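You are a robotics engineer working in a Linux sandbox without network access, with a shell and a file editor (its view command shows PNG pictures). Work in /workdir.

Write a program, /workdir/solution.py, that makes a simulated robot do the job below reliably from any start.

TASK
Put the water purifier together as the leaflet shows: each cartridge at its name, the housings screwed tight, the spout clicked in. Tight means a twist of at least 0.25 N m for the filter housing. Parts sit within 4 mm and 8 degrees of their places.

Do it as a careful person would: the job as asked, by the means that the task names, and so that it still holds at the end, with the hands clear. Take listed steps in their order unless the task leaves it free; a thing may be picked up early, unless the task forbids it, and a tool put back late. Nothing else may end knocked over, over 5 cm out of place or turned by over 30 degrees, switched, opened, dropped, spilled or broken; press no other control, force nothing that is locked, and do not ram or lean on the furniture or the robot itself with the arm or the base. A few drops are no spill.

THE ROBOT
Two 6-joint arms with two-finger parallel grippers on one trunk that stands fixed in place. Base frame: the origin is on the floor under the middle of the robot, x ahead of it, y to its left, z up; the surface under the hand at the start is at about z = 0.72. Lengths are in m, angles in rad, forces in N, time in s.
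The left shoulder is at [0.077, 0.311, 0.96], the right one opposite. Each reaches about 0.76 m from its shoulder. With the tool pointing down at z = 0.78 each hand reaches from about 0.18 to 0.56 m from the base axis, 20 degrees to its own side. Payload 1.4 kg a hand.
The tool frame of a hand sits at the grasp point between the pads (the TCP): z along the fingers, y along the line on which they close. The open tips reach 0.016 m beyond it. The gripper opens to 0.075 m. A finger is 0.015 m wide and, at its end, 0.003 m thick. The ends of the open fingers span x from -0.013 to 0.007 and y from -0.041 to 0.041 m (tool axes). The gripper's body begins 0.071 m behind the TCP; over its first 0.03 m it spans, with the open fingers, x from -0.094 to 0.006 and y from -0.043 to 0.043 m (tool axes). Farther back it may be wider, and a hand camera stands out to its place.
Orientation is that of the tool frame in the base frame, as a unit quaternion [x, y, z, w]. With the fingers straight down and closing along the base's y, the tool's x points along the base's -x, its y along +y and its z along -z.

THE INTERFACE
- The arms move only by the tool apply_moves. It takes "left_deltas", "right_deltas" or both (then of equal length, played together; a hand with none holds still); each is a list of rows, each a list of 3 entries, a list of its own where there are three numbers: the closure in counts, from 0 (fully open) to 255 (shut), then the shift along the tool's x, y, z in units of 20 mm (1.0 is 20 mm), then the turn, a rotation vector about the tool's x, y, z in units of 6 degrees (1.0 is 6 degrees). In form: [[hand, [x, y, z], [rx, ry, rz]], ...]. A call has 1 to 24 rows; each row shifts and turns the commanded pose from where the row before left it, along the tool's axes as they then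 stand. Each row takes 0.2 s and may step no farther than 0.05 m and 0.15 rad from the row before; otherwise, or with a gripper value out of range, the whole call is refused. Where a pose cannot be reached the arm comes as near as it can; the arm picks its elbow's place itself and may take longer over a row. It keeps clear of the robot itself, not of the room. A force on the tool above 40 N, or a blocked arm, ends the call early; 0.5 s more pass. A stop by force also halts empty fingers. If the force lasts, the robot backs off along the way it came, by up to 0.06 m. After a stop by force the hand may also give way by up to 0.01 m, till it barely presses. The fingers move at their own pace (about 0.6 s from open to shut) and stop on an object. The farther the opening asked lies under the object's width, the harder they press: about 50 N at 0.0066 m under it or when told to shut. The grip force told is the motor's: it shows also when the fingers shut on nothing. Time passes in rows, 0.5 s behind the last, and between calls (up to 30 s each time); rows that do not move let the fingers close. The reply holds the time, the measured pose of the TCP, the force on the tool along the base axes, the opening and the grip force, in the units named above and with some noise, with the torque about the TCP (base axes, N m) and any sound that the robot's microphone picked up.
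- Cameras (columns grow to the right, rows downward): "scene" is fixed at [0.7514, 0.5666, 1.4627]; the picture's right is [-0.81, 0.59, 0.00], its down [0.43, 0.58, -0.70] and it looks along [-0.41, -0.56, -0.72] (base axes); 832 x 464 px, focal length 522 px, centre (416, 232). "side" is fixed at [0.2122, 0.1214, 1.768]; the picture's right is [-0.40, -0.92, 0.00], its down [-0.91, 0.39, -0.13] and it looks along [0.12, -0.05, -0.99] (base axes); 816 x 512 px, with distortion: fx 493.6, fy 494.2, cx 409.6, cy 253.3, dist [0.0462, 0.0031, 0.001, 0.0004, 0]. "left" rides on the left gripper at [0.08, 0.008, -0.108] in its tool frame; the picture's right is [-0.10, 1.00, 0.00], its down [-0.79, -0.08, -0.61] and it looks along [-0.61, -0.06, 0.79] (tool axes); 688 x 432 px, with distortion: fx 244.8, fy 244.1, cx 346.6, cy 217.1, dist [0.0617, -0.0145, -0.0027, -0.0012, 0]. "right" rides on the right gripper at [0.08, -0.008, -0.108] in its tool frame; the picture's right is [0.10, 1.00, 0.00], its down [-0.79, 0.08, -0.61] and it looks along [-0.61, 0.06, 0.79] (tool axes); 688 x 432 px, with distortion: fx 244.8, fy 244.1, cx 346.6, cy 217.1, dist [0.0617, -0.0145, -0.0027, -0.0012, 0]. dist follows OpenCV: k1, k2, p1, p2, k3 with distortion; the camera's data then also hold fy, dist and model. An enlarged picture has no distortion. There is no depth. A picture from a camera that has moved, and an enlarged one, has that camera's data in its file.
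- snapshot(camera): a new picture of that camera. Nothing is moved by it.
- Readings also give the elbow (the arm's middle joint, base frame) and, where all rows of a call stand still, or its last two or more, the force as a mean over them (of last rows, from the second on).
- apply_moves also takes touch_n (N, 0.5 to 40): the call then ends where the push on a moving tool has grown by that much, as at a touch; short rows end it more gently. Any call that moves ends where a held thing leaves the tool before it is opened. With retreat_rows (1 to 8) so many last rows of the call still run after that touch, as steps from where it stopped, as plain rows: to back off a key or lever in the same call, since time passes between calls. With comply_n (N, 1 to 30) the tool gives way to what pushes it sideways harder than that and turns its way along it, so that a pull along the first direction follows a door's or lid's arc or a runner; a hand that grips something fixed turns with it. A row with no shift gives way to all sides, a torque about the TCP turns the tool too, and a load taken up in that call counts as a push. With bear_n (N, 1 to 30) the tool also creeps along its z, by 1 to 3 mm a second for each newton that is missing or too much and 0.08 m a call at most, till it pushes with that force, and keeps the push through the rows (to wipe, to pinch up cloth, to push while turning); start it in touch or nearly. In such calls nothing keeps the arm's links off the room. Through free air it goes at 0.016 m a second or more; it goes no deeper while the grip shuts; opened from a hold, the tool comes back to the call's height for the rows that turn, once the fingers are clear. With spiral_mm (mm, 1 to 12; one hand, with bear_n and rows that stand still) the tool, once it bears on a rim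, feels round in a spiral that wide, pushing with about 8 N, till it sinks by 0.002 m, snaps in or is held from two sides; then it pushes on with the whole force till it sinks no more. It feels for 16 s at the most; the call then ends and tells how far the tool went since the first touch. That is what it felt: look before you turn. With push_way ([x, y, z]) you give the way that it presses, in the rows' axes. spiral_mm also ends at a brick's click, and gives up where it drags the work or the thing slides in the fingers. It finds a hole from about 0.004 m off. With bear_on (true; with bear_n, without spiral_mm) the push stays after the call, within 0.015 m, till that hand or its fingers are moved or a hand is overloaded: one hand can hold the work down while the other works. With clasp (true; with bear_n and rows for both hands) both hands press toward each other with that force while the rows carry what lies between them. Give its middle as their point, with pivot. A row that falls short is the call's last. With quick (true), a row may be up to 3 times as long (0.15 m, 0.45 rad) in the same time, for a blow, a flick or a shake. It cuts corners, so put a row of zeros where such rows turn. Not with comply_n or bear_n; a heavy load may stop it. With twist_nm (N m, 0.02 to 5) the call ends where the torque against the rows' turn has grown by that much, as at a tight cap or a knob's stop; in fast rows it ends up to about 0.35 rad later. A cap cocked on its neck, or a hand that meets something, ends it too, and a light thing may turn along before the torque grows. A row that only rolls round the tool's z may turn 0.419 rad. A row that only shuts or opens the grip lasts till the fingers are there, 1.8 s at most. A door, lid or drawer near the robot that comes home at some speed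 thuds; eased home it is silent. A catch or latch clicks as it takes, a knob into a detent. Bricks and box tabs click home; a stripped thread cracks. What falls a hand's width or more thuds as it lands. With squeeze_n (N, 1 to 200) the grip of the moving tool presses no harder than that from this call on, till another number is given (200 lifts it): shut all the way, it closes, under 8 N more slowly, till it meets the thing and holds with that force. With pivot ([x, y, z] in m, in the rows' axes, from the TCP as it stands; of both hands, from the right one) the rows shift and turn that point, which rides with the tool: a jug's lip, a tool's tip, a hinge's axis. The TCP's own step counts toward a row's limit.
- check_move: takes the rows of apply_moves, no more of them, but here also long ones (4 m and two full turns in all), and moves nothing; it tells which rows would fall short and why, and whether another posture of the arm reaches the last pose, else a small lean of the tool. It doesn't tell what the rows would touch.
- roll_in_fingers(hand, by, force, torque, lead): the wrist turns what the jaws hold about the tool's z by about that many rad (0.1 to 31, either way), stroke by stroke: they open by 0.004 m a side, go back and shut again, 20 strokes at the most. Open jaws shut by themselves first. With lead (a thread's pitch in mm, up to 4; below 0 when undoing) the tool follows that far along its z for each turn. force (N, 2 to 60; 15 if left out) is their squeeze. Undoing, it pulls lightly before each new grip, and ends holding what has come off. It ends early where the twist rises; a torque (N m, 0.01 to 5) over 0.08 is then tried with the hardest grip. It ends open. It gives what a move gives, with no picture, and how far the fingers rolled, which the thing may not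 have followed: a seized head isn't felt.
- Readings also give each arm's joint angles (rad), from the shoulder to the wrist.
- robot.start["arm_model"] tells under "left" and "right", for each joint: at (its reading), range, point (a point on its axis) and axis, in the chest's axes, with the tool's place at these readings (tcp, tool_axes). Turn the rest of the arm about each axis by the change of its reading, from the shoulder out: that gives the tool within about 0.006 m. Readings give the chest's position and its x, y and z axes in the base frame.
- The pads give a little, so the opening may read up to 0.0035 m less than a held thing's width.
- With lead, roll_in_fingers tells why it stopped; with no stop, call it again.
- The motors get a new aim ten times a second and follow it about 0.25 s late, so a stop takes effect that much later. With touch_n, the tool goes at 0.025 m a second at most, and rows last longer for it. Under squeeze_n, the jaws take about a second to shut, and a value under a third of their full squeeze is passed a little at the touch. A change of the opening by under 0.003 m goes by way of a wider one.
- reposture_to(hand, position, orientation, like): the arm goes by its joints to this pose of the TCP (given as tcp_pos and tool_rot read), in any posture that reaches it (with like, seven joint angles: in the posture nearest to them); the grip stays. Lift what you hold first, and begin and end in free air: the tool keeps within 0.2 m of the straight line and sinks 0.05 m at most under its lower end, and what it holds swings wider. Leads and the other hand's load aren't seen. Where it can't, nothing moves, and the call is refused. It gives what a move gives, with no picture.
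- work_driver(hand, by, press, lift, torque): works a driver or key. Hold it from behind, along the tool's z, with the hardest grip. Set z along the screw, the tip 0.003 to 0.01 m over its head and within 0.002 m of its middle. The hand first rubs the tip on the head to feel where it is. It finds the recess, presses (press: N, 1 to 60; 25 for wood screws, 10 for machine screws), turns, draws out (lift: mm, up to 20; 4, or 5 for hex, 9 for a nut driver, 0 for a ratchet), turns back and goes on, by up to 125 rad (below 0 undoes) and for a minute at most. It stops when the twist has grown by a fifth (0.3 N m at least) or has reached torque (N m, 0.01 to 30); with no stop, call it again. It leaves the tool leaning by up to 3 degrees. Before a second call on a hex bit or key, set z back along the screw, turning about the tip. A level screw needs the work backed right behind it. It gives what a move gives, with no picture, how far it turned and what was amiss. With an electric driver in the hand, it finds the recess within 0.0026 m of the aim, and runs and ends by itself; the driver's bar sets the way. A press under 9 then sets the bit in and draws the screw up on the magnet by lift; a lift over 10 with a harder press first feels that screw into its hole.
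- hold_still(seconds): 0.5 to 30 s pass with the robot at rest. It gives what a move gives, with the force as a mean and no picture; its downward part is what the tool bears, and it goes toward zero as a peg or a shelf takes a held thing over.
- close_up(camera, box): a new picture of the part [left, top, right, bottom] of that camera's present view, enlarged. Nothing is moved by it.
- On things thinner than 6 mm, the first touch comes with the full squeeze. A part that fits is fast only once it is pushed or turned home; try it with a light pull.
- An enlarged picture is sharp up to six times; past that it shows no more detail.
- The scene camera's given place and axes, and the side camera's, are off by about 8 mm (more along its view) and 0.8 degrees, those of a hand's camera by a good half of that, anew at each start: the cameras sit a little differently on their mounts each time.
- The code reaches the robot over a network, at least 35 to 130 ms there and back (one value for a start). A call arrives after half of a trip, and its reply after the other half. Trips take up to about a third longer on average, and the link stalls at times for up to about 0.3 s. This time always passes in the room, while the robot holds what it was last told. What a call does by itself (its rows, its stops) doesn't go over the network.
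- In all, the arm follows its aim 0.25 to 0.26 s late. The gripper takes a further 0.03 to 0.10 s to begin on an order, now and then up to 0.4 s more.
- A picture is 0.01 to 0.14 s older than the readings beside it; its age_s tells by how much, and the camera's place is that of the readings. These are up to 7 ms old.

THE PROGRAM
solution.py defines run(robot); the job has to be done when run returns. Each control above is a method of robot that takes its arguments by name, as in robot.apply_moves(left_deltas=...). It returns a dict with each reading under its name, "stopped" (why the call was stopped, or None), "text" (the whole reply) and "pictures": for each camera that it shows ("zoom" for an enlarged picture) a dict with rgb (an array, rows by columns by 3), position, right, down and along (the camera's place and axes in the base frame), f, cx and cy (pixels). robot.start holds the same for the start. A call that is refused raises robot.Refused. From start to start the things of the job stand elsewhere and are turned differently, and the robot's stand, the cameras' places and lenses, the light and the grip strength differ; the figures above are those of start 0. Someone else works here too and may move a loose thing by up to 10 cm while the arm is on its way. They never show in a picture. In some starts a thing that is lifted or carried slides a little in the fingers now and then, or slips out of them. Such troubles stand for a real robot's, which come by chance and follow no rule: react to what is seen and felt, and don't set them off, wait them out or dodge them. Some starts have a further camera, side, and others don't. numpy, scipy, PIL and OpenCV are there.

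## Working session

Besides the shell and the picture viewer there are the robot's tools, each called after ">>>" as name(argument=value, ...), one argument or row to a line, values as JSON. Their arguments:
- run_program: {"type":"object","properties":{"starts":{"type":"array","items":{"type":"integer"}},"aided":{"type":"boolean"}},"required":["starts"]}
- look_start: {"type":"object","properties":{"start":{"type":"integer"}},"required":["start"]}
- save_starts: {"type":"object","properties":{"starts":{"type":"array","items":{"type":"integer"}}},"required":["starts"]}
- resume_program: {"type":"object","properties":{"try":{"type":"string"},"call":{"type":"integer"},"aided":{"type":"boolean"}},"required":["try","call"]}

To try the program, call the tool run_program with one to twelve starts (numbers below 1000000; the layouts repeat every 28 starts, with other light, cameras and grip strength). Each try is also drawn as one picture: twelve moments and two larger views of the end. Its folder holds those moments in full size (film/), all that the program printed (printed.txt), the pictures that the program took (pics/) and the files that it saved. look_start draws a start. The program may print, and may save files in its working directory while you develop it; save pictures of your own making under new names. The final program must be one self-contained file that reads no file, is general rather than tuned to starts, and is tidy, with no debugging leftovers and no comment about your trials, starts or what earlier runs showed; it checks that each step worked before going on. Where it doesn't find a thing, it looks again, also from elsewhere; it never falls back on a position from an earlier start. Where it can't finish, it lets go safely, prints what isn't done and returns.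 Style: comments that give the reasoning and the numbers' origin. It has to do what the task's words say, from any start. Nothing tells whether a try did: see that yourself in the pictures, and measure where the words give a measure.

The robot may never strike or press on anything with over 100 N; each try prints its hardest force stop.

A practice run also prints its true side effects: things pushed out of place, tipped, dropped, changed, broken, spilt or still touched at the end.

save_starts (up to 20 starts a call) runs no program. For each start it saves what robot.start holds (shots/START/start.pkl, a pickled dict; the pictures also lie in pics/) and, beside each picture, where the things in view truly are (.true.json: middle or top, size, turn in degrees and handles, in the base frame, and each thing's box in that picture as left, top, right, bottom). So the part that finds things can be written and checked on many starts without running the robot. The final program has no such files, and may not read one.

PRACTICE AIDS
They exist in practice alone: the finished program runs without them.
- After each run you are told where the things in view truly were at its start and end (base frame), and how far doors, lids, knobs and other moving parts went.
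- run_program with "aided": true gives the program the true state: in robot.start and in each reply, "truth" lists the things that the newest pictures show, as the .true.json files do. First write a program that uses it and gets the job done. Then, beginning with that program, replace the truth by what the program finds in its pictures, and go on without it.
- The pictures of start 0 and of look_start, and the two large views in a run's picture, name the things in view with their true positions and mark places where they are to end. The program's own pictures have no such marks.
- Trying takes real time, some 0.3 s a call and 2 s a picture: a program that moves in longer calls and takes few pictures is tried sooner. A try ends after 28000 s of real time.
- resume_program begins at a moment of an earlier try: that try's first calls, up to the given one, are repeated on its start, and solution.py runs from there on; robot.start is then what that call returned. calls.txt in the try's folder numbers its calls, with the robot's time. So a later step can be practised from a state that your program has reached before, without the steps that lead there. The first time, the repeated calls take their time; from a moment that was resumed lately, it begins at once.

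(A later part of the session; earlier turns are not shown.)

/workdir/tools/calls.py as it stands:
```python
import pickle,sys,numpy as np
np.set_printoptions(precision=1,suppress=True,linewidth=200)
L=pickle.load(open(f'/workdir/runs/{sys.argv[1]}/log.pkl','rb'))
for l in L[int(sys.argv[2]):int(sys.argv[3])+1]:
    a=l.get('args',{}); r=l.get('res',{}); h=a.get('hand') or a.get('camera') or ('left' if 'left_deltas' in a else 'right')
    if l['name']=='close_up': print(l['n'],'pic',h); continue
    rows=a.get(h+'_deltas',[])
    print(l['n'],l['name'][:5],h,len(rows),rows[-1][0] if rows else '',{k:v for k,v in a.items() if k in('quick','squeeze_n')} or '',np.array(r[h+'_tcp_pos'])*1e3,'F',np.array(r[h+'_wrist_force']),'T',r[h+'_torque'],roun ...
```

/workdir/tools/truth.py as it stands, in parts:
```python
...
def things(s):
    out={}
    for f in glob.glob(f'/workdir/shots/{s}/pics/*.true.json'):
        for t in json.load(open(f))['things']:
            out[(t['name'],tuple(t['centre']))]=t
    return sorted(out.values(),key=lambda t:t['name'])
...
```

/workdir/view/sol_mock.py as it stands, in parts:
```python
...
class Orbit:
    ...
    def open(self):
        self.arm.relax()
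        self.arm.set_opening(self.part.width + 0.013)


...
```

```bash
cd /workdir && python3 tools/calls.py 041_start54 116 121 | cut -c1-150; python3 tools/calls.py 041_start16 58 63 | cut -c1-150; grep "ALIGN\|PUSH\|UNDER" runs/041_start44/notes.txt | cut -c1-90 | head -24; python3 - <<'E'
exec(open('/workdir/tools/off.py').read())
for s in range(28):
    try: T=things(s)
    except Exception as e: print(s,'none'); continue
    for t in T:
        if any(w in t['name'] for w in ('filter housing','cartridge','plug')) and 'board' not in t['name'] and t.get('tilt',0)>5: print(s,t['name'],t['centre'],t['tilt'],t['yaw'])
E
cat src/84_survey.py; grep -n "def stance" -A14 src/20_shapes.py | head -40
```

```text
116 apply right 5 255  [530.6 -14.2 904.9] F [8.1 5.  0.8] T [0.0, 0.05, 0.03] 7.8  
117 apply right 3 255  [530.8 -14.2 904.8] F [ 1.1  0.8 -1.8] T [0.02, -0.02, 0.0] 7.8  
118 apply right 1 255  [530.4 -13.8 904.4] F [ 2.9  1.6 -0.2] T [0.0, 0.01, 0.02] 7.8  
119 apply right 2 255 {'squeeze_n': 3} [530.3 -14.  904.5] F [1.3 0.6 0.6] T [0.02, 0.0, -0.01] 8.7  
120 apply right 15 255  [533.2 -14.6 899.5] F [7.3 3.4 0.6] T [-0.25, 0.21, -0.01] 8.8 snap 
121 apply right 2 255 {'squeeze_n': 50} [533.  -14.8 899.6] F [ 7.4  3.3 -0.7] T [-0.31, 0.47, 0.14] 7.8  
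58 apply right 6 255  [546.4 -25.8 909.2] F [9.7 4.2 0.5] T [0.03, -0.02, 0.0] 7.7  
59 apply right 3 255  [546.1 -25.7 909. ] F [-0.7  0.  -2.4] T [0.05, -0.03, 0.04] 7.7  
60 apply right 1 255  [545.9 -25.5 908.2] F [ 1.5  0.7 -0.9] T [0.04, 0.03, 0.0] 7.7  
61 apply right 2 255 {'squeeze_n': 3} [546.  -25.7 908.1] F [ 0.7  0.5 -0.4] T [0.02, -0.01, -0.02] 8.6  
62 apply right 9 255  [546.  -27.8 905.2] F [7.7 3.9 1.6] T [-0.24, 0.1, 0.0] 8.7 snap 
63 apply right 2 255 {'squeeze_n': 50} [546.  -27.8 905.2] F [ 9.   3.6 -0.7] T [-0.29, 0.32, 0.11] 7.6  
55 ALIGN spout [-1.9 -2.4] -0.1421 [-0.358 -0.077] 2
59 ALIGN spout [-0.034 -0.582] 2.667 [-1.6 -0.9] 2
61 PUSH spout 0.012 [ 0.7  0.2 -4.1] [ 4.7  1.7 10. ]
63 UNDER 1.74 [-0.7 -0.9 -3.2]
64 PUSH spout -0.005 [-3.8 -1.3  3.2] [-5.3 -1.7 -3.5]
80 ALIGN spout [1.7 0.6] 0.7297 [-0.234 -0.029] 2
93 ALIGN spout [-1.3 -1.8] 0.4131 [-0.029 -0.002] 2
104 ALIGN spout [-0.47  -0.339] 4.049 [-0.261 -0.323] 2
106 PUSH spout 0.012 [  0.2  -0.  -14.5] [1.9 1.8 1.6]
107 PUSH spout 0.0129 [ 0.5  0.1 -8.5] [-8.  -3.3 -2. ]
108 PUSH spout 0.0129 [ -1.2  -0.8 -19.4] [5.7 2.7 2.3]
142 ALIGN spout [-0.5  1.3] 3.572 [ 0.105 -0.027] 2
146 ALIGN spout [0.3 1.5] 3.008 [-0.264 -0.369] 2
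153 ALIGN spout [0.523 0.058] 2.617 [-0.451 -0.176] 2
155 PUSH spout 0.012 [0.82  0.734 0.802] [7.4 3.6 4.8]
157 UNDER -1.656 [1.3 0.9 0.2]
158 PUSH spout -0.005 [-4.3 -2.  -0.9] [-7.4 -4.8 -3.6]
164 ALIGN spout [-2.1 -0.2] 5.112 [-0.346 -0.149] 2
170 ALIGN spout [1.  0.3] 3.79 [-1.3 -0.6] 2
174 ALIGN spout [0.34  0.151] 3.826 [-1.2 -0.6] 2
176 PUSH spout 0.012 [ 0.1 -0.  -9.3] [1.8 1.  1.8]
177 PUSH spout 0.0129 [ -0.2   0.2 -10.1] [0.9 0.2 0.3]
1 filter housing [0.68, -0.405, 0.746] 91 102.0
1 mineral cartridge [0.316, 0.35, 0.737] 90 -1.0
2 carbon cartridge [0.53, 0.41, 0.737] 90 89.0
3 filter housing [0.593, -0.129, 0.747] 91 -61.0
4 end plug [0.538, 0.263, 0.733] 57 -176.0
4 filter housing [0.344, -0.315, 0.747] 91 -165.0
7 end plug [0.208, 0.014, 0.732] 49 129.0
7 mineral cartridge [0.221, 0.074, 0.738] 90 82.0
8 filter housing [0.484, -0.125, 0.747] 91 176.0
8 filter housing [0.546, -0.107, 0.747] 91 -8.0
10 filter housing [0.276, -0.076, 0.746] 91 -179.0
10 filter housing [0.57, -0.13, 0.746] 91 -5.0
10 mineral cartridge [0.221, 0.421, 0.737] 90 85.0
12 filter housing [0.364, -0.208, 0.746] 91 173.0
12 filter housing [0.654, -0.439, 0.747] 91 65.0
12 sediment cartridge [0.531, 0.352, 0.738] 90 -91.0
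13 filter housing [0.316, -0.222, 0.746] 91 22.0
14 end plug [0.619, 0.218, 0.733] 180 -70.0
17 filter housing [0.683, -0.413, 0.746] 91 -87.0
18 filter housing [0.511, -0.268, 0.746] 91 159.0
19 filter housing [0.641, -0.115, 0.746] 91 164.0
20 filter housing [0.436, -0.128, 0.751] 95 -148.0
21 carbon cartridge [0.51, 0.491, 0.737] 90 1.0
22 mineral cartridge [0.197, 0.139, 0.737] 90 96.0
24 carbon cartridge [0.639, 0.344, 0.738] 90 124.0
25 mineral cartridge [0.493, 0.381, 0.738] 91 90.0
26 filter housing [0.283, -0.107, 0.747] 91 58.0
26 filter housing [0.478, -0.107, 0.772] 72 -99.0


# ---------------------------------------------------------------- surveying the table

TOUR = np.array([(50, 0.33, -45), (0, 0.22, 0), (-5, 0.4, -65), (-40, 0.27, 0), (-35, 0.42, 70)])
LOOKOUTS = list(itertools.product(range(-60, 61, 15), (0.2, 0.27, 0.34, 0.41), range(-80, 81, 20)))


class Survey(Hands):
    """Finds the base and the parts by looking from above with both hands."""

    def tour(self):
        """Pictures from six lookouts of each hand; every tour takes somewhat different ones."""
        stops = list(TOUR + np.array([8, -0.015, 12]) * (0, 1, -1)[self.tours % 3])
        views = []
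        # The hands go opposite ways round, so that they never meet in the middle.
        for pair in zip(stops + [PARKED], stops[::-1] + [PARKED]):
            aims = {}
            for arm, stop in zip(self.arms, pair):
                # At the outset a hand may be low, with nothing known of what stands near it.
                path = [] if self.tours or views else [arm.q - [0, 0.17, 0, -0.1, 0, 0]]
                arm.ask_opening(FULL_OPENING)
                aims[arm] = arm.lead(path + [backward(arm.side, lookout(arm.side, *stop))], 0.04)
            self.link.play({arm: own + own[-1:] * 2 for arm, own in aims.items()})
            views += [self.picture(arm) for arm in self.arms]
        self.tours += 1
        return views

    def peer(self, points, earlier=()):
        """An enlarged picture of some points, from the lookout that is nearest and most unlike the earlier views."""
        middle = points.mean(0)
        sights = [unit(middle - self.chart.camera(view)[:3, 3]) for view in earlier]
        choices = []
        for arm in self.arms:
            lens, tools = self.lenses[arm], np.array([lookout(arm.side, *stop) for stop in LOOKOUTS])
            cameras = tools @ self.chart.on_hand(lens)
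            local = carry(inverse(cameras), points)
            # The fingers fill the lower half of the picture.
            outside = np.maximum(abs(lens.pixels(local) / lens.size - [0.5, 0.26]) - [0.33, 0.2], 0).sum(2).mean(1)
            sight = middle - cameras[:, :3, 3]
            unlike = np.min([np.full(len(tools), 0.7)] + [np.linalg.norm(unit(sight) - old, axis=1) for old in sights], 0)
            costs = np.linalg.norm(sight, axis=1) - 0.3 * unlike + 3 * outside
            costs[leeway(self.chart.joints(arm.side, tools)) < 0.1] = np.inf
            choices.append((costs.min(), arm, tools[costs.argmin()]))
        _, arm, tool = min(choices, key=lambda choice: choice[0])
        self.make_room(arm)
        self.travel(arm, tool)
        return self.picture(arm, widened(points, 0.03))

    def find_fingers(self, views):
        """The fingers show where each camera sits on its hand; in the mean of a tour only they are sharp."""
        found = {}
        for arm in self.arms:
            own = [view for view in views if view.arm is arm]
            mean, shape, given = copy.copy(own[0]), Fingers(own[0].opening), inverse(own[0].mount)
            mean.rgb = np.uint8(np.exp(sum(LOG[view.rgb] for view in own) / len(own)) - 11.5)
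            # A camera is off most along its view, and at a wrong distance only one finger can be matched.
            starts = [mean.slide(shape, shifted(given, unit(given[:3, 3]) * depth), 0.015, (), 24)
                      for depth in np.linspace(-0.02, 0.02, 9)]
            sighting = mean.fit(shape, max(starts, key=lambda start: start[1])[0], spread_of(0.005, 0.008), (), (6, 4, 3, 2, 2))
            if sighting is None or sighting.support < 0.8:
                return False
            found[arm.side] = (own[0], sighting)
        self.chart.fingers = found
        for view in views:
            view.hide_hand(found[view.arm.side][1].pose, 0.0015)
        return True

    def trace_base(self, views):
        """Sightings of a base whose necks are covered, near where it was."""
        fitted = sorted((part for part in self.parts if part.seat is not None and not part.holder), key=lambda part: part.colour)
        if not fitted:
            return []
        tried = []
        for at in Votes(views, [self.chart.camera(view) for view in views]).base_places(self.base.mark.pose, fitted):
            found = [(view, self.sight_mark(view, self.base, resting(BASE, at, 0.008))) for view in views]
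            found = [(view, sighting) for view, sighting in found if sighting and sighting.support > 0.75]
            tried.append((sum(sighting.count for _, sighting in found), found))
        count, found = max(tried, key=lambda one: one[0])
        return found if count > 30 + 10 * len(views) else []

    def find_base(self, views):
        """Look for the base where it was, and else everywhere. Returns whether it was seen."""
        seen = self.base.mark and sum(self.observe(view, self.base) for view in views) > len(views) // 4
        if not seen:
            found = self.trace_base(views) or [(view, search_base(view, self.chart.camera(view))) for view in views]
            found = [(view, sighting, self.chart.camera(view) @ sighting.pose) for view, sighting in found if sighting]
            if not found:
                return False
            # A view of one end alone can get the base the wrong way round; the fullest one decides.
            best = max(found, key=lambda one: one[1].count)[2]
            self.base.mark = resting(BASE, best, 1)
            for view, sighting, at in found:
                if at[:3, 0] @ best[:3, 0] > 0.9 and length((at - best)[:3, 3]) < 0.12:
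                    self.chart.add(view, self.base.mark, sighting)
        self.chart.solve(3)
        return True

    def plainest(self, views, part, at, most):
        """The views that show a part at this pose largest, with a weight and the screens of each."""
        found = []
        for view in views:
            local = inverse(self.chart.camera(view)) @ at
            points = carry(local, part.shape.balls()[:, :3])
            found.append((view.shows(view.pixels(points)).mean() ** 2 * view.f / max(points[:, 2].mean(), 0.05), view, local))
        found.sort(key=lambda one: -one[0])
        return [(weight, view, self.screens(view, part, local)) for weight, view, local in found[:most] if weight > 300]

    def agreement(self, shown, part, at):
        """How well the part's outline meets edges in these views, from -1 to 1."""
        scores = [weight * view.slide(part.shape, inverse(self.chart.camera(view)) @ at, 0.012, screens)[1]
                  for weight, view, screens in shown]
        return sum(scores) / (sum(weight for weight, *_ in shown) + 200)

    def vacant(self, part, at):
        balls = moved_balls(at, part.shape.balls())
        blocks = self.fixtures + [one for other, where in self.known(part) for one in other.shape.blocks(where)]
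        # A ring is too thin to overlap another by much.
        twin = any(other.shape is part.shape and length((where - at)[:2, 3]) < 0.015 for other, where in self.known(part))
        return not twin and gaps(balls[:, :3], balls[:, 3], blocks).min() > -0.012

    def examine(self, views, part, poses):
        """Of these poses, the one that the views bear out best: the share of its outline that was
        found, a landmark for it, and the sightings."""
        shown = self.plainest(views, part, poses[0], 5)
        # A fit finds few of the chrome arch's edges, so the rough agreement tells the spout's heading better.
        tried, most = [], 1 if part is self.spout else 4
        unlike = 0.1 if part.shape is RING else 0.5
        for at in sorted(poses, key=lambda at: -self.agreement(shown[:5 - most // 2], part, at) - stands(at)):
            if len(tried) < most and all(length(difference(at, mark.pose)[:3]) > unlike for _, mark, _ in tried):
                mark = resting(part.shape, at, 0.006)
                fits = [(weight, view, self.sight_mark(view, part, mark)) for weight, view, _ in shown]
                share = sum(weight * fit.support for weight, _, fit in fits if fit) / (sum(one[0] for one in shown) + 1)
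                tried.append((share, mark, [(view, fit) for _, view, fit in fits if fit]))
        note("examine", part.name, [(one[0], len(one[2]), round(math.degrees(math.acos(min(1, one[1].pose[2, 2])))), round(math.degrees(heading(one[1].pose[:3, 0])))) for one in tried], len(shown), carry(poses[0], part.shape.middle), poses[0][:3, 2])
        # Most parts stand, so it takes clear evidence to believe that one has tipped over.
        return max(tried, key=lambda one: one[0] + 0.08 * stands(one[1].pose))

    def homed(self, view, part, at):
        """Colour may misplace a part by 0.03 m and a lying one by 25 degrees. Of such poses on the
        table, the one whose outline this view shows best."""
        camera, middle = self.chart.camera(view), carry(at, part.shape.middle)
        screens = self.screens(view, part, inverse(camera) @ at)
        turned = about_axis(middle, at, np.linspace(-0.48, 0.48, 13)) if abs(at[2, 2]) < 0.9 else [at]
        slid, _ = max((view.slide(part.shape, inverse(camera) @ one, 0.03, screens, 16) for one in turned), key=lambda one: one[1])
        sight = carry(camera @ slid, part.shape.middle) - camera[:3, 3]
        return shifted(camera @ slid, sight * ((middle - camera[:3, 3])[2] / sight[2] - 1))

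    def confirm(self, views, part, places):
        """Check a place by its edges, with closer looks while there is doubt."""
        at, close = places[0][1], []
        poses = part.rivals(at)
        poses += [other for _, other in places[1:4] if length((other - at)[:3, 3]) < 0.1 and abs(other[2, 2] - at[2, 2]) > 0.5]
        while True:
            share, mark, fits = self.examine(views + close, part, poses)
            # From afar other things pass for the chrome spout, and a standing plug for a tipped one.
            tricky = part is self.spout or part.shape is PLUG and not stands(mark.pose)
            enough = len(close) == 2 or len(fits) > 2 - len(close) and (close or not tricky)
            if enough and share > (0.75, part.shape.plain - 0.1, 0.55)[len(close)]:
                part.mark = mark
                for view, fit in fits:
                    self.chart.add(view, mark, fit)
                return
            if len(close) == 2 or close and not any(view in close for view, _ in fits) and share < 0.3:
                return
            points = np.vstack([corners(part.shape, rival) for rival in part.rivals(mark.pose)[::4]])
            close.append(self.peer(points, close + [view for view, _ in fits[:2]]))
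            if part is not self.spout:
                poses += part.rivals(self.homed(close[-1], part, mark.pose))

    def locate(self, views, votes, alike):
        """Find parts of one kind: colour says where they may be, edges confirm it."""
        kind = alike[0]
        places = [(score, at) for score, at in votes.candidates(kind.shape, kind.colour, kind.stances(24), 120)
                  if score > 0.18 and self.vacant(kind, at)]
        # The white cartridge's sides may take on the wood's colour, so weak places get their chance too.
        places = [(score + self.agreement(self.plainest(views, kind, at, 3), kind, at), at)
                  for score, at in places[:40] if score > (0.35 if kind.colour == "white" else 0.5) * places[0][0]]
        places.sort(key=lambda place: -place[0])
        for _ in range(len(alike) + 3):
            part = next((part for part in alike if not part.mark), None)
            places = [place for place in places if part and place[0] > 0.6 and self.vacant(part, place[1])]
            if not places:
                break
            note("candidate", part.name, [place[0] for place in places[:4]])
            self.confirm(views, part, places)
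            places = places[1:]
        self.chart.solve(2)

    def missing(self):
        return [part for part in self.parts if self.where(part) is None]

    def take_stock(self, views):
        """Find the leaflet, the parts that are missing and the bare table in these views."""
        # Each kind that is found improves the calibration for the fainter ones after it.
        for colours in (("red", "green", "black", "blue"), ("yellow", "white", "chrome")):
            votes = Votes(views, [self.chart.camera(view) for view in views])
            facing = [upright(0, 0, TABLE, yaw) for yaw in np.radians(np.arange(-120, -59, 3))]
            [(score, at)] = votes.candidates(LEAFLET, "ink", facing, 1)
            note("leaflet", score, at[:3, 3], heading(at[:3, 0]))
            self.fixtures = LEAFLET.blocks(at) if score > 0.5 else self.fixtures
            for colour in colours:
                alike = [part for part in self.missing() if part.colour == colour]
                if alike:
                    self.locate(views, votes, alike)
        self.bare = votes.bare_table()

    def survey(self):
        """Find the base and all that lies about; with something missing, look again from elsewhere."""
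        views = []
        for attempt in range(3):
            for arm in self.arms:
                if self.tours:
                    self.park(arm)
            fresh = self.tour()
            views += fresh
            if not attempt:
                for part in self.parts:
                    part.mark = None
            if (self.chart.fingers or self.find_fingers(views)) and self.find_base(fresh):
                self.take_stock(views)
                if not self.missing():
                    break
        for view in views:
            view.forget()
        if not self.base.mark:
            raise Trouble("the base is not to be seen")
106:    def stance(self, tilt, yaw, floor):
107-        """Its pose at rest on a floor, with the axis tilted towards the heading yaw and the middle over the origin."""
108-        rot = about_z(yaw) @ about_y(tilt)
109-        lowest = min(z * math.cos(tilt) - radius * math.sin(tilt) for radius, *ends in self.solids for z in ends)
110-        return pose(rot, Z * (floor - lowest) - rot @ self.middle * [1, 1, 0])
111-
112-    def probes(self):
113-        """Points well inside it, and points just outside."""
114-        inside, outside = [], [[-0.012 * Z, (self.height + 0.012) * Z]]
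115-        for z in np.linspace(0.005, self.height - 0.005, 4):
116-            radius = next(radius for radius, bottom, top in self.solids if z <= top)
117-            inside.append(circle(0.6 * radius, z, 1)[0][::3])
118-            outside.append(circle(radius + 0.011, z, 1)[0][::2])
119-        return np.vstack(inside), np.vstack(outside)
120-
--
220:    def stance(self, tilt, yaw, floor):
221-        return upright(0, 0, TABLE + 0.013, yaw) @ pose(about_x(self.sag))
222-
223-    def blocks(self, at):
224-        return super().blocks(at) + [block(at, self.half_width, self.half_width, -0.005, self.deep)]
225-
226-    def edges(self, eye, spacing):
227-        sides = []
228-        for rot in about_x(-self.sag) @ about_z(np.arange(4) * math.pi / 2):
229-            ends = [rot @ [self.half_width, way * 0.9 * self.half_width, self.deep] for way in (-1, 1)]
230-            edge = line(*ends, rot[:, 0], spacing * 0.6)
231-            sides.append((edge, ANY_STEP, ~pierces(eye, edge[0], self.solids + [(self.tube, 0, self.shank)], 0, 1)))
232-        return [np.vstack(pair) for pair in zip(super().edges(eye, spacing), joined(sides))]
233-
234-
```

```bash
cd /workdir && export OMP_NUM_THREADS=1 && grep -n "def candidates" -A32 src/50_find.py; grep -n "def resting" -B1 -A16 src/40_map.py; grep -n "def stands" -A4 src/*.py; sed -n 235,256p src/20_shapes.py; grep -n "Part(" src/80_eyes.py
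```

```text
161:    def candidates(self, shape, colour, stances, count):
162-        """The best (score, pose) of a part."""
163-        peaks = self.grid.peaks(self.likeness(shape, colour, stances), count, shape.radius + 0.008)
164-        return [(score, shifted(stances[layer], [x, y, 0])) for score, layer, x, y in peaks]
165-
166-    def base_places(self, before, fitted):
167-        """The best poses of a base that was pushed from this pose, by its colour and its fitted parts'."""
168-        stances = upright(0, 0, TABLE, heading(before[:3, 0])) @ pose(about_z(np.radians(np.arange(-80, 81, 4))))
169-        scores = self.likeness(BASE, "white", stances)
170-        for part in fitted:
171-            if part.colour not in ("white", "chrome"):
172-                scores += self.likeness(part.shape, part.colour, stances @ part.seat) / 2
173-        scores[:, np.hypot(self.grid.x - before[0, 3], self.grid.y - before[1, 3]) > 0.15] = -9
174-        return [shifted(stances[layer], [x, y, 0]) for _, layer, x, y in self.grid.peaks(scores, 2, 0.02)]
175-
176-    def bare_table(self):
177-        """For each place on the grid, the distance to the nearest thing that is not bare table top."""
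178-        bare = (self.level("wood", TABLE) > 0.4) & (self.level("ink", TABLE) < 0.3)
179-        bare = cv2.medianBlur(np.pad(bare, 1).astype(np.uint8), 3)
180-        return cv2.distanceTransform(bare, cv2.DIST_L2, 5)[1:-1, 1:-1] * self.grid.pitch
src/80_eyes.py:179:def stands(at):
src/80_eyes.py-180-    return bool(at[2, 2] > 0.996)
src/80_eyes.py-181-
src/80_eyes.py-182-
src/80_eyes.py-183-def widened(points, margin):
class Base:
    """Origin in the middle of the footprint, x towards the spout's socket, the labels at -y."""

    half_length, half_width, corner, bevel, top = 0.1397, 0.0547, 0.0186, 0.0029, 0.03
    necks = [(-0.098, 0.008), (-0.014, 0.008), (0.07, 0.008)]
    neck_radius, neck_bore, neck_chamfer, neck_top, neck_floor = 0.02352, 0.01935, 0.001, 0.044, 0.0311
    peg_radius, peg_top = 0.005, 0.05
    socket, socket_radius, socket_bore, socket_top = (0.1219, 0.032), 0.0095, 0.00607, 0.0499
    squares, square_half = [(-0.04495, -0.03995), (0.03905, -0.03995)], (0.0052, 0.00683)
    middle, reach, plain = Z * top, 0.15, 0.85
    to_wood = unit([0.5, -0.1, -0.85])

    def distance(self, eye):
        return 1.4 * abs(eye[2] - self.top)

    def screens(self, at):
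        posts = [(centre, self.neck_radius, self.neck_top) for centre in self.necks]
        posts.append((self.socket, self.socket_radius, self.socket_top))
        return [(at @ upright(*centre, 0), [(radius, self.top, top)], 0) for centre, radius, top in posts]

    def blocks(self, at):
        slab = block(at, self.half_length - self.corner, self.half_width - self.corner, 0, self.top, self.corner)
10:        self.base = Part("base", BASE)
11:        self.rings = [Part("seal ring", RING, RING_GRIP, "red", floors=TABLE + np.array([0.002, 0.016, BASE.top]))
13:        self.cartridges = [Part(name + " cartridge", CARTRIDGES[name], CARTRIDGE_GRIP, colour, (0, 90))
15:        self.plugs = [Part("end plug", PLUG, PLUG_GRIP, "yellow", (0, 53, 117, 180)) for _ in range(3)]
16:        self.housings = [Part("housing", HOUSING, HOUSING_GRIP, "blue", (0, 90.7)) for _ in range(3)]
17:        self.spout = Part("spout", STORED_SPOUT, SPOUT_GRIP, "chrome")
```

```bash
cd /workdir && cat src/80_eyes.py; grep -n "def resting" -A16 src/*.py | cut -d- -f3-
```

```text
# ---------------------------------------------------------------- seeing

class Eyes:
    """Keeps track of where the base and the parts are."""

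    def __init__(self, link):
        self.link, self.chart = link, Map()
        self.arms = [Arm(link, name) for name in SIDE]
        self.lenses = {arm: View(arm, link.readings["pictures"][arm.name]) for arm in self.arms}
        self.base = Part("base", BASE)
        self.rings = [Part("seal ring", RING, RING_GRIP, "red", floors=TABLE + np.array([0.002, 0.016, BASE.top]))
                      for _ in range(3)]
        self.cartridges = [Part(name + " cartridge", CARTRIDGES[name], CARTRIDGE_GRIP, colour, (0, 90))
                           for name, colour in (("sediment", "white"), ("carbon", "black"), ("mineral", "green"))]
        self.plugs = [Part("end plug", PLUG, PLUG_GRIP, "yellow", (0, 53, 117, 180)) for _ in range(3)]
        self.housings = [Part("housing", HOUSING, HOUSING_GRIP, "blue", (0, 90.7)) for _ in range(3)]
        self.spout = Part("spout", STORED_SPOUT, SPOUT_GRIP, "chrome")
        self.parts = self.rings + self.cartridges + self.plugs + self.housings + [self.spout]
        self.fixtures, self.vacated, self.bare, self.tours = [], [], None, 0
        self.tried, self.shunned = [], []

    def tool(self, arm):
        return self.chart.tool(arm.side, arm.q)

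    def where(self, part):
        if part.holder:
            return self.tool(part.holder) @ part.in_hand
        if part.mark:
            return part.mark.pose
        return None if part.seat is None else self.base.mark.pose @ part.seat

    def known(self, *but):
        """The things whose place is known, with their poses."""
        placed = [(part, self.where(part)) for part in [self.base] + self.parts if part not in but]
        return [(part, at) for part, at in placed if at is not None]

    def picture(self, arm, points=None):
        """An enlarged picture that takes in these points of the room, or all but the lens's rim."""
        lens = self.lenses[arm]
        size, middle = lens.size * 0.884, lens.size * [0.5, 0.442]
        if points is not None:
            pixels = lens.pixels(carry(inverse(self.tool(arm) @ self.chart.on_hand(lens)), points))
            low, high = np.clip(pixels.min(0) - 12, 0, lens.size), np.clip(pixels.max(0) + 12, 0, lens.size)
            size = lens.size * np.clip(((high - low) / lens.size).max(), 0.22, 0.884)
            middle = np.clip((low + high) / 2, size / 2, lens.size - size / 2)
        box = [int(edge) for edge in (*(middle - size / 2), *(middle + size / 2))]
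        view = View(arm, self.link.call("close_up", camera=arm.name, box=box)["pictures"]["zoom"])
        view.hide_hand(inverse(self.chart.on_hand(view)), 0.0015 if self.chart.fingers else 0.007)
        return view

    def screens(self, view, part, at):
        """What may hide a part that has this pose in the view's camera frame."""
        back, middle = inverse(self.chart.camera(view)), carry(at, part.shape.middle)
        found = []
        for where, solids, bore in (screen for other, there in self.known(part) for screen in other.shape.screens(back @ there)):
            (radius, bottom, _), top = solids[0], solids[-1][2]
            centre = carry(where, Z * (bottom + top) / 2)
            wide = math.hypot(radius, (top - bottom) / 2) / length(centre) + (part.shape.reach + 0.02) / length(middle)
            if length(unit(centre) - unit(middle)) < 1.2 * wide:
                found.append((where, solids, bore))
        return found

    def sight(self, view, part, at, spread, slip=0.008, merit=lambda fit: fit.support):
        """Fit a part near the pose where it is expected in the camera frame, or return None."""
        shape, screens = part.shape, self.screens(view, part, at)
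        pixel = shape.distance(inverse(at)[:3, 3]) / view.f

        def starts():
            yield view.vote(shape, at, 0.003, screens)
            slid = view.slide(shape, at, slip, screens)[0]
            # From coarse to fine, beginning at 4 mm, for when the part is also turned.
            rough = view.fit(shape, slid, spread, screens, np.geomspace(np.clip(0.004 / pixel, 4, 24), 4, 4))
            if rough:
                yield view.vote(shape, rough.pose, 0.002, screens)
            if not rough or best is None or best.support > 0.5:
                yield view.vote(shape, best.pose if best and best.support > 0.65 else slid, 0.006, screens)

        best = None
        for start in starts():
            fit = view.fit(shape, start, spread, screens)
            if fit and fit.count >= (20 if shape is BASE else 10) and (best is None or merit(fit) > merit(best)):
                best = fit
                if merit(fit) > shape.plain:
                    break
        return best if best and best.support > shape.plain - 0.2 else None

    def sight_arch(self, view, part, rough):
        """A fit clings to the reflections along the chrome arch, so all headings within 14 degrees are tried."""
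        screens = self.screens(view, part, rough.pose)
        fits = [view.fit(part.shape, at, spread_of(0.02, 0.002), screens)
                for at in rough.pose @ pose(about_z(np.radians(np.arange(-14, 15, 2))))]
        best = max(filter(None, fits + [rough]), key=lambda fit: fit.support + view.slide(part.shape, fit.pose, 0.0003, screens)[1])
        note("arch", math.degrees(heading((inverse(rough.pose) @ best.pose)[:3, 0])), rough.support, best.support)
        return best

    def sight_mark(self, view, part, mark):
        at, spread = self.chart.expect(view, mark.pose, mark.spread + spread_of(0.03, 0.003))
        sighting = self.sight(view, part, at, spread, min(0.02, 2 * math.sqrt(spread[3, 3] + spread[4, 4])))
        if sighting and part is self.spout:
            sighting = self.sight_arch(view, part, sighting)
        note("observe", part.name, sighting and (round(sighting.support, 2), sighting.count), view=view,
             shape=part.shape, at=sighting.pose if sighting else at, screens=self.screens(view, part, at))
        return sighting

    def observe(self, view, part):
        """Add what the view shows of a thing that lies about; if it has moved, start it afresh."""
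        mark = part.mark
        sighting = self.sight_mark(view, part, mark)
        if sighting is None:
            return False
        at, spread = self.chart.expect(view, mark.pose, mark.spread)
        surprise = sighting.weighed(at, spread)[0]
        note("  surprise", round(surprise, 1), "shift", (sighting.pose[:3, 3] - at[:3, 3]) * 1e3)
        if surprise > 6:
            part.mark = resting(part.shape, mark.pose, 0.01)
        self.chart.add(view, part.mark, sighting)
        return True

    def observe_held(self, view, part, widely):
        """One picture hardly tells a part's tilt from its distance, so the fit is weighed against the
        pose in which the pads took it, unless it has clearly slid or pivoted between them."""
        on_hand, pad = self.chart.on_hand(view), part.grip.pad
        into = both(on_hand[:3, :3].T) @ lever_effect(part.grasp[:3, 3] - pad)
        firm = into @ spread_of([0.012, 0.03, 0.02], [0.0018, 0.0015, 0.0018]) @ into.T
        loose = into @ spread_of([0.012, 0.15, 0.02], [0.005, 0.0015, 0.005]) @ into.T
        grasp, best = inverse(on_hand) @ part.grasp, None

        # Chrome has false edges all over, so the spout needs more proof of having moved.
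        doubt, pivot = (0.22, 0.5) if part is self.spout else (0.08 if widely else 0.15, 1)

        def merit(fit):
            return fit.support - min(doubt, 0.006 * fit.weighed(grasp, firm)[0] ** 2)

        moves = [(0, angle) for angle in (0.12, -0.12, 0.25, -0.25)]
        if widely:
            slides = 0.012 - np.arange(0, 0.03 + 0.45 * min(part.shape.height, 0.13), 0.012)
            moves += [(slide, angle) for angle in (0, 0.3, -0.3) for slide in slides if abs(slide) > 0.006]
        slipped = [pose(about_y(pivot * angle), pad) @ shifted(part.grasp, -pad) @ pose(at=Z * slide) for slide, angle in moves]
        for guess in [part.in_hand] + slipped:
            fit = self.sight(view, part, inverse(on_hand) @ guess, 2 * firm, merit=merit)
            if fit and (best is None or merit(fit) > merit(best)):
                best, near = fit, inverse(on_hand) @ guess
            if best and merit(best) > part.shape.plain - (0.08 if widely else 0.15):
                break
        before = part.in_hand
        if best:
            surprise, at = best.weighed(grasp, firm)
            if surprise > (4 if widely else 5.5):
                at = best.weighed(near, loose)[1]
                part.grasp = on_hand @ at
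            part.in_hand = on_hand @ at
        note("held", part.name, best and (round(best.support, 2), best.count, round(surprise, 1),
             difference(part.in_hand, before) * 1e3), view=view,
             shape=part.shape, at=inverse(on_hand) @ part.in_hand, screens=self.screens(view, part, inverse(on_hand) @ part.in_hand))
        return best is not None

    def look(self, arm, points, things, widely=False):
        """Take a picture of the points and bring these things up to date. Returns those seen."""
        view = self.picture(arm, points)
        seen = [part for part in things if part.holder and self.observe_held(view, part, widely)]
        seen += [part for part in things if part.mark and self.observe(view, part)]
        if view.sightings:
            self.chart.solve()
        view.forget()
        return seen


def resting(shape, at, doubt, floor_doubt=0.004):
    """A landmark for a thing that rests near this pose, the doubts (m) being how far off it may be."""
    if shape is BASE:
        return Landmark(upright(at[0, 3], at[1, 3], TABLE, heading(at[:3, 0])),
                        spread_of([0.0005, 0.0005, 0.2], [doubt, doubt, 0.0002]))
    if stands(at):
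        return Landmark(at if shape is STORED_SPOUT else pose(swing(at[:3, 2], Z) @ at[:3, :3], at[:3, 3]),
                        spread_of([0.015, 0.015, 0.2], [doubt, doubt, floor_doubt]))
    return Landmark(at, spread_of(0.1, [doubt, doubt, floor_doubt]))


def stands(at):
    return bool(at[2, 2] > 0.996)


def widened(points, margin):
    return np.vstack([points + way * margin for way in np.vstack([np.eye(3), -np.eye(3)])])


def corners(shape, at, margin=0.0):
    """Points that span a shape."""
    balls = moved_balls(at, shape.balls())
    return widened(balls[:, :3], balls[:, 3:] + margin)
src/80_eyes.py:168:def resting(shape, at, doubt, floor_doubt=0.004):
    """A landmark for a thing that rests near this pose, the doubts (m) being how far off it may be."""
    if shape is BASE:
        return Landmark(upright(at[0, 3], at[1, 3], TABLE, heading(at[:3, 0])),
                        spread_of([0.0005, 0.0005, 0.2], [doubt, doubt, 0.0002]))
    if stands(at):
        return Landmark(at if shape is STORED_SPOUT else pose(swing(at[:3, 2], Z) @ at[:3, :3], at[:3, 3]),
                        spread_of([0.015, 0.015, 0.2], [doubt, doubt, floor_doubt]))
    return Landmark(at, spread_of(0.1, [doubt, doubt, floor_doubt]))


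def stands(at):
    return bool(at[2, 2] > 0.996)


def widened(points, margin):
    return np.vstack([points + way * margin for way in np.vstack([np.eye(3), -np.eye(3)])])
```

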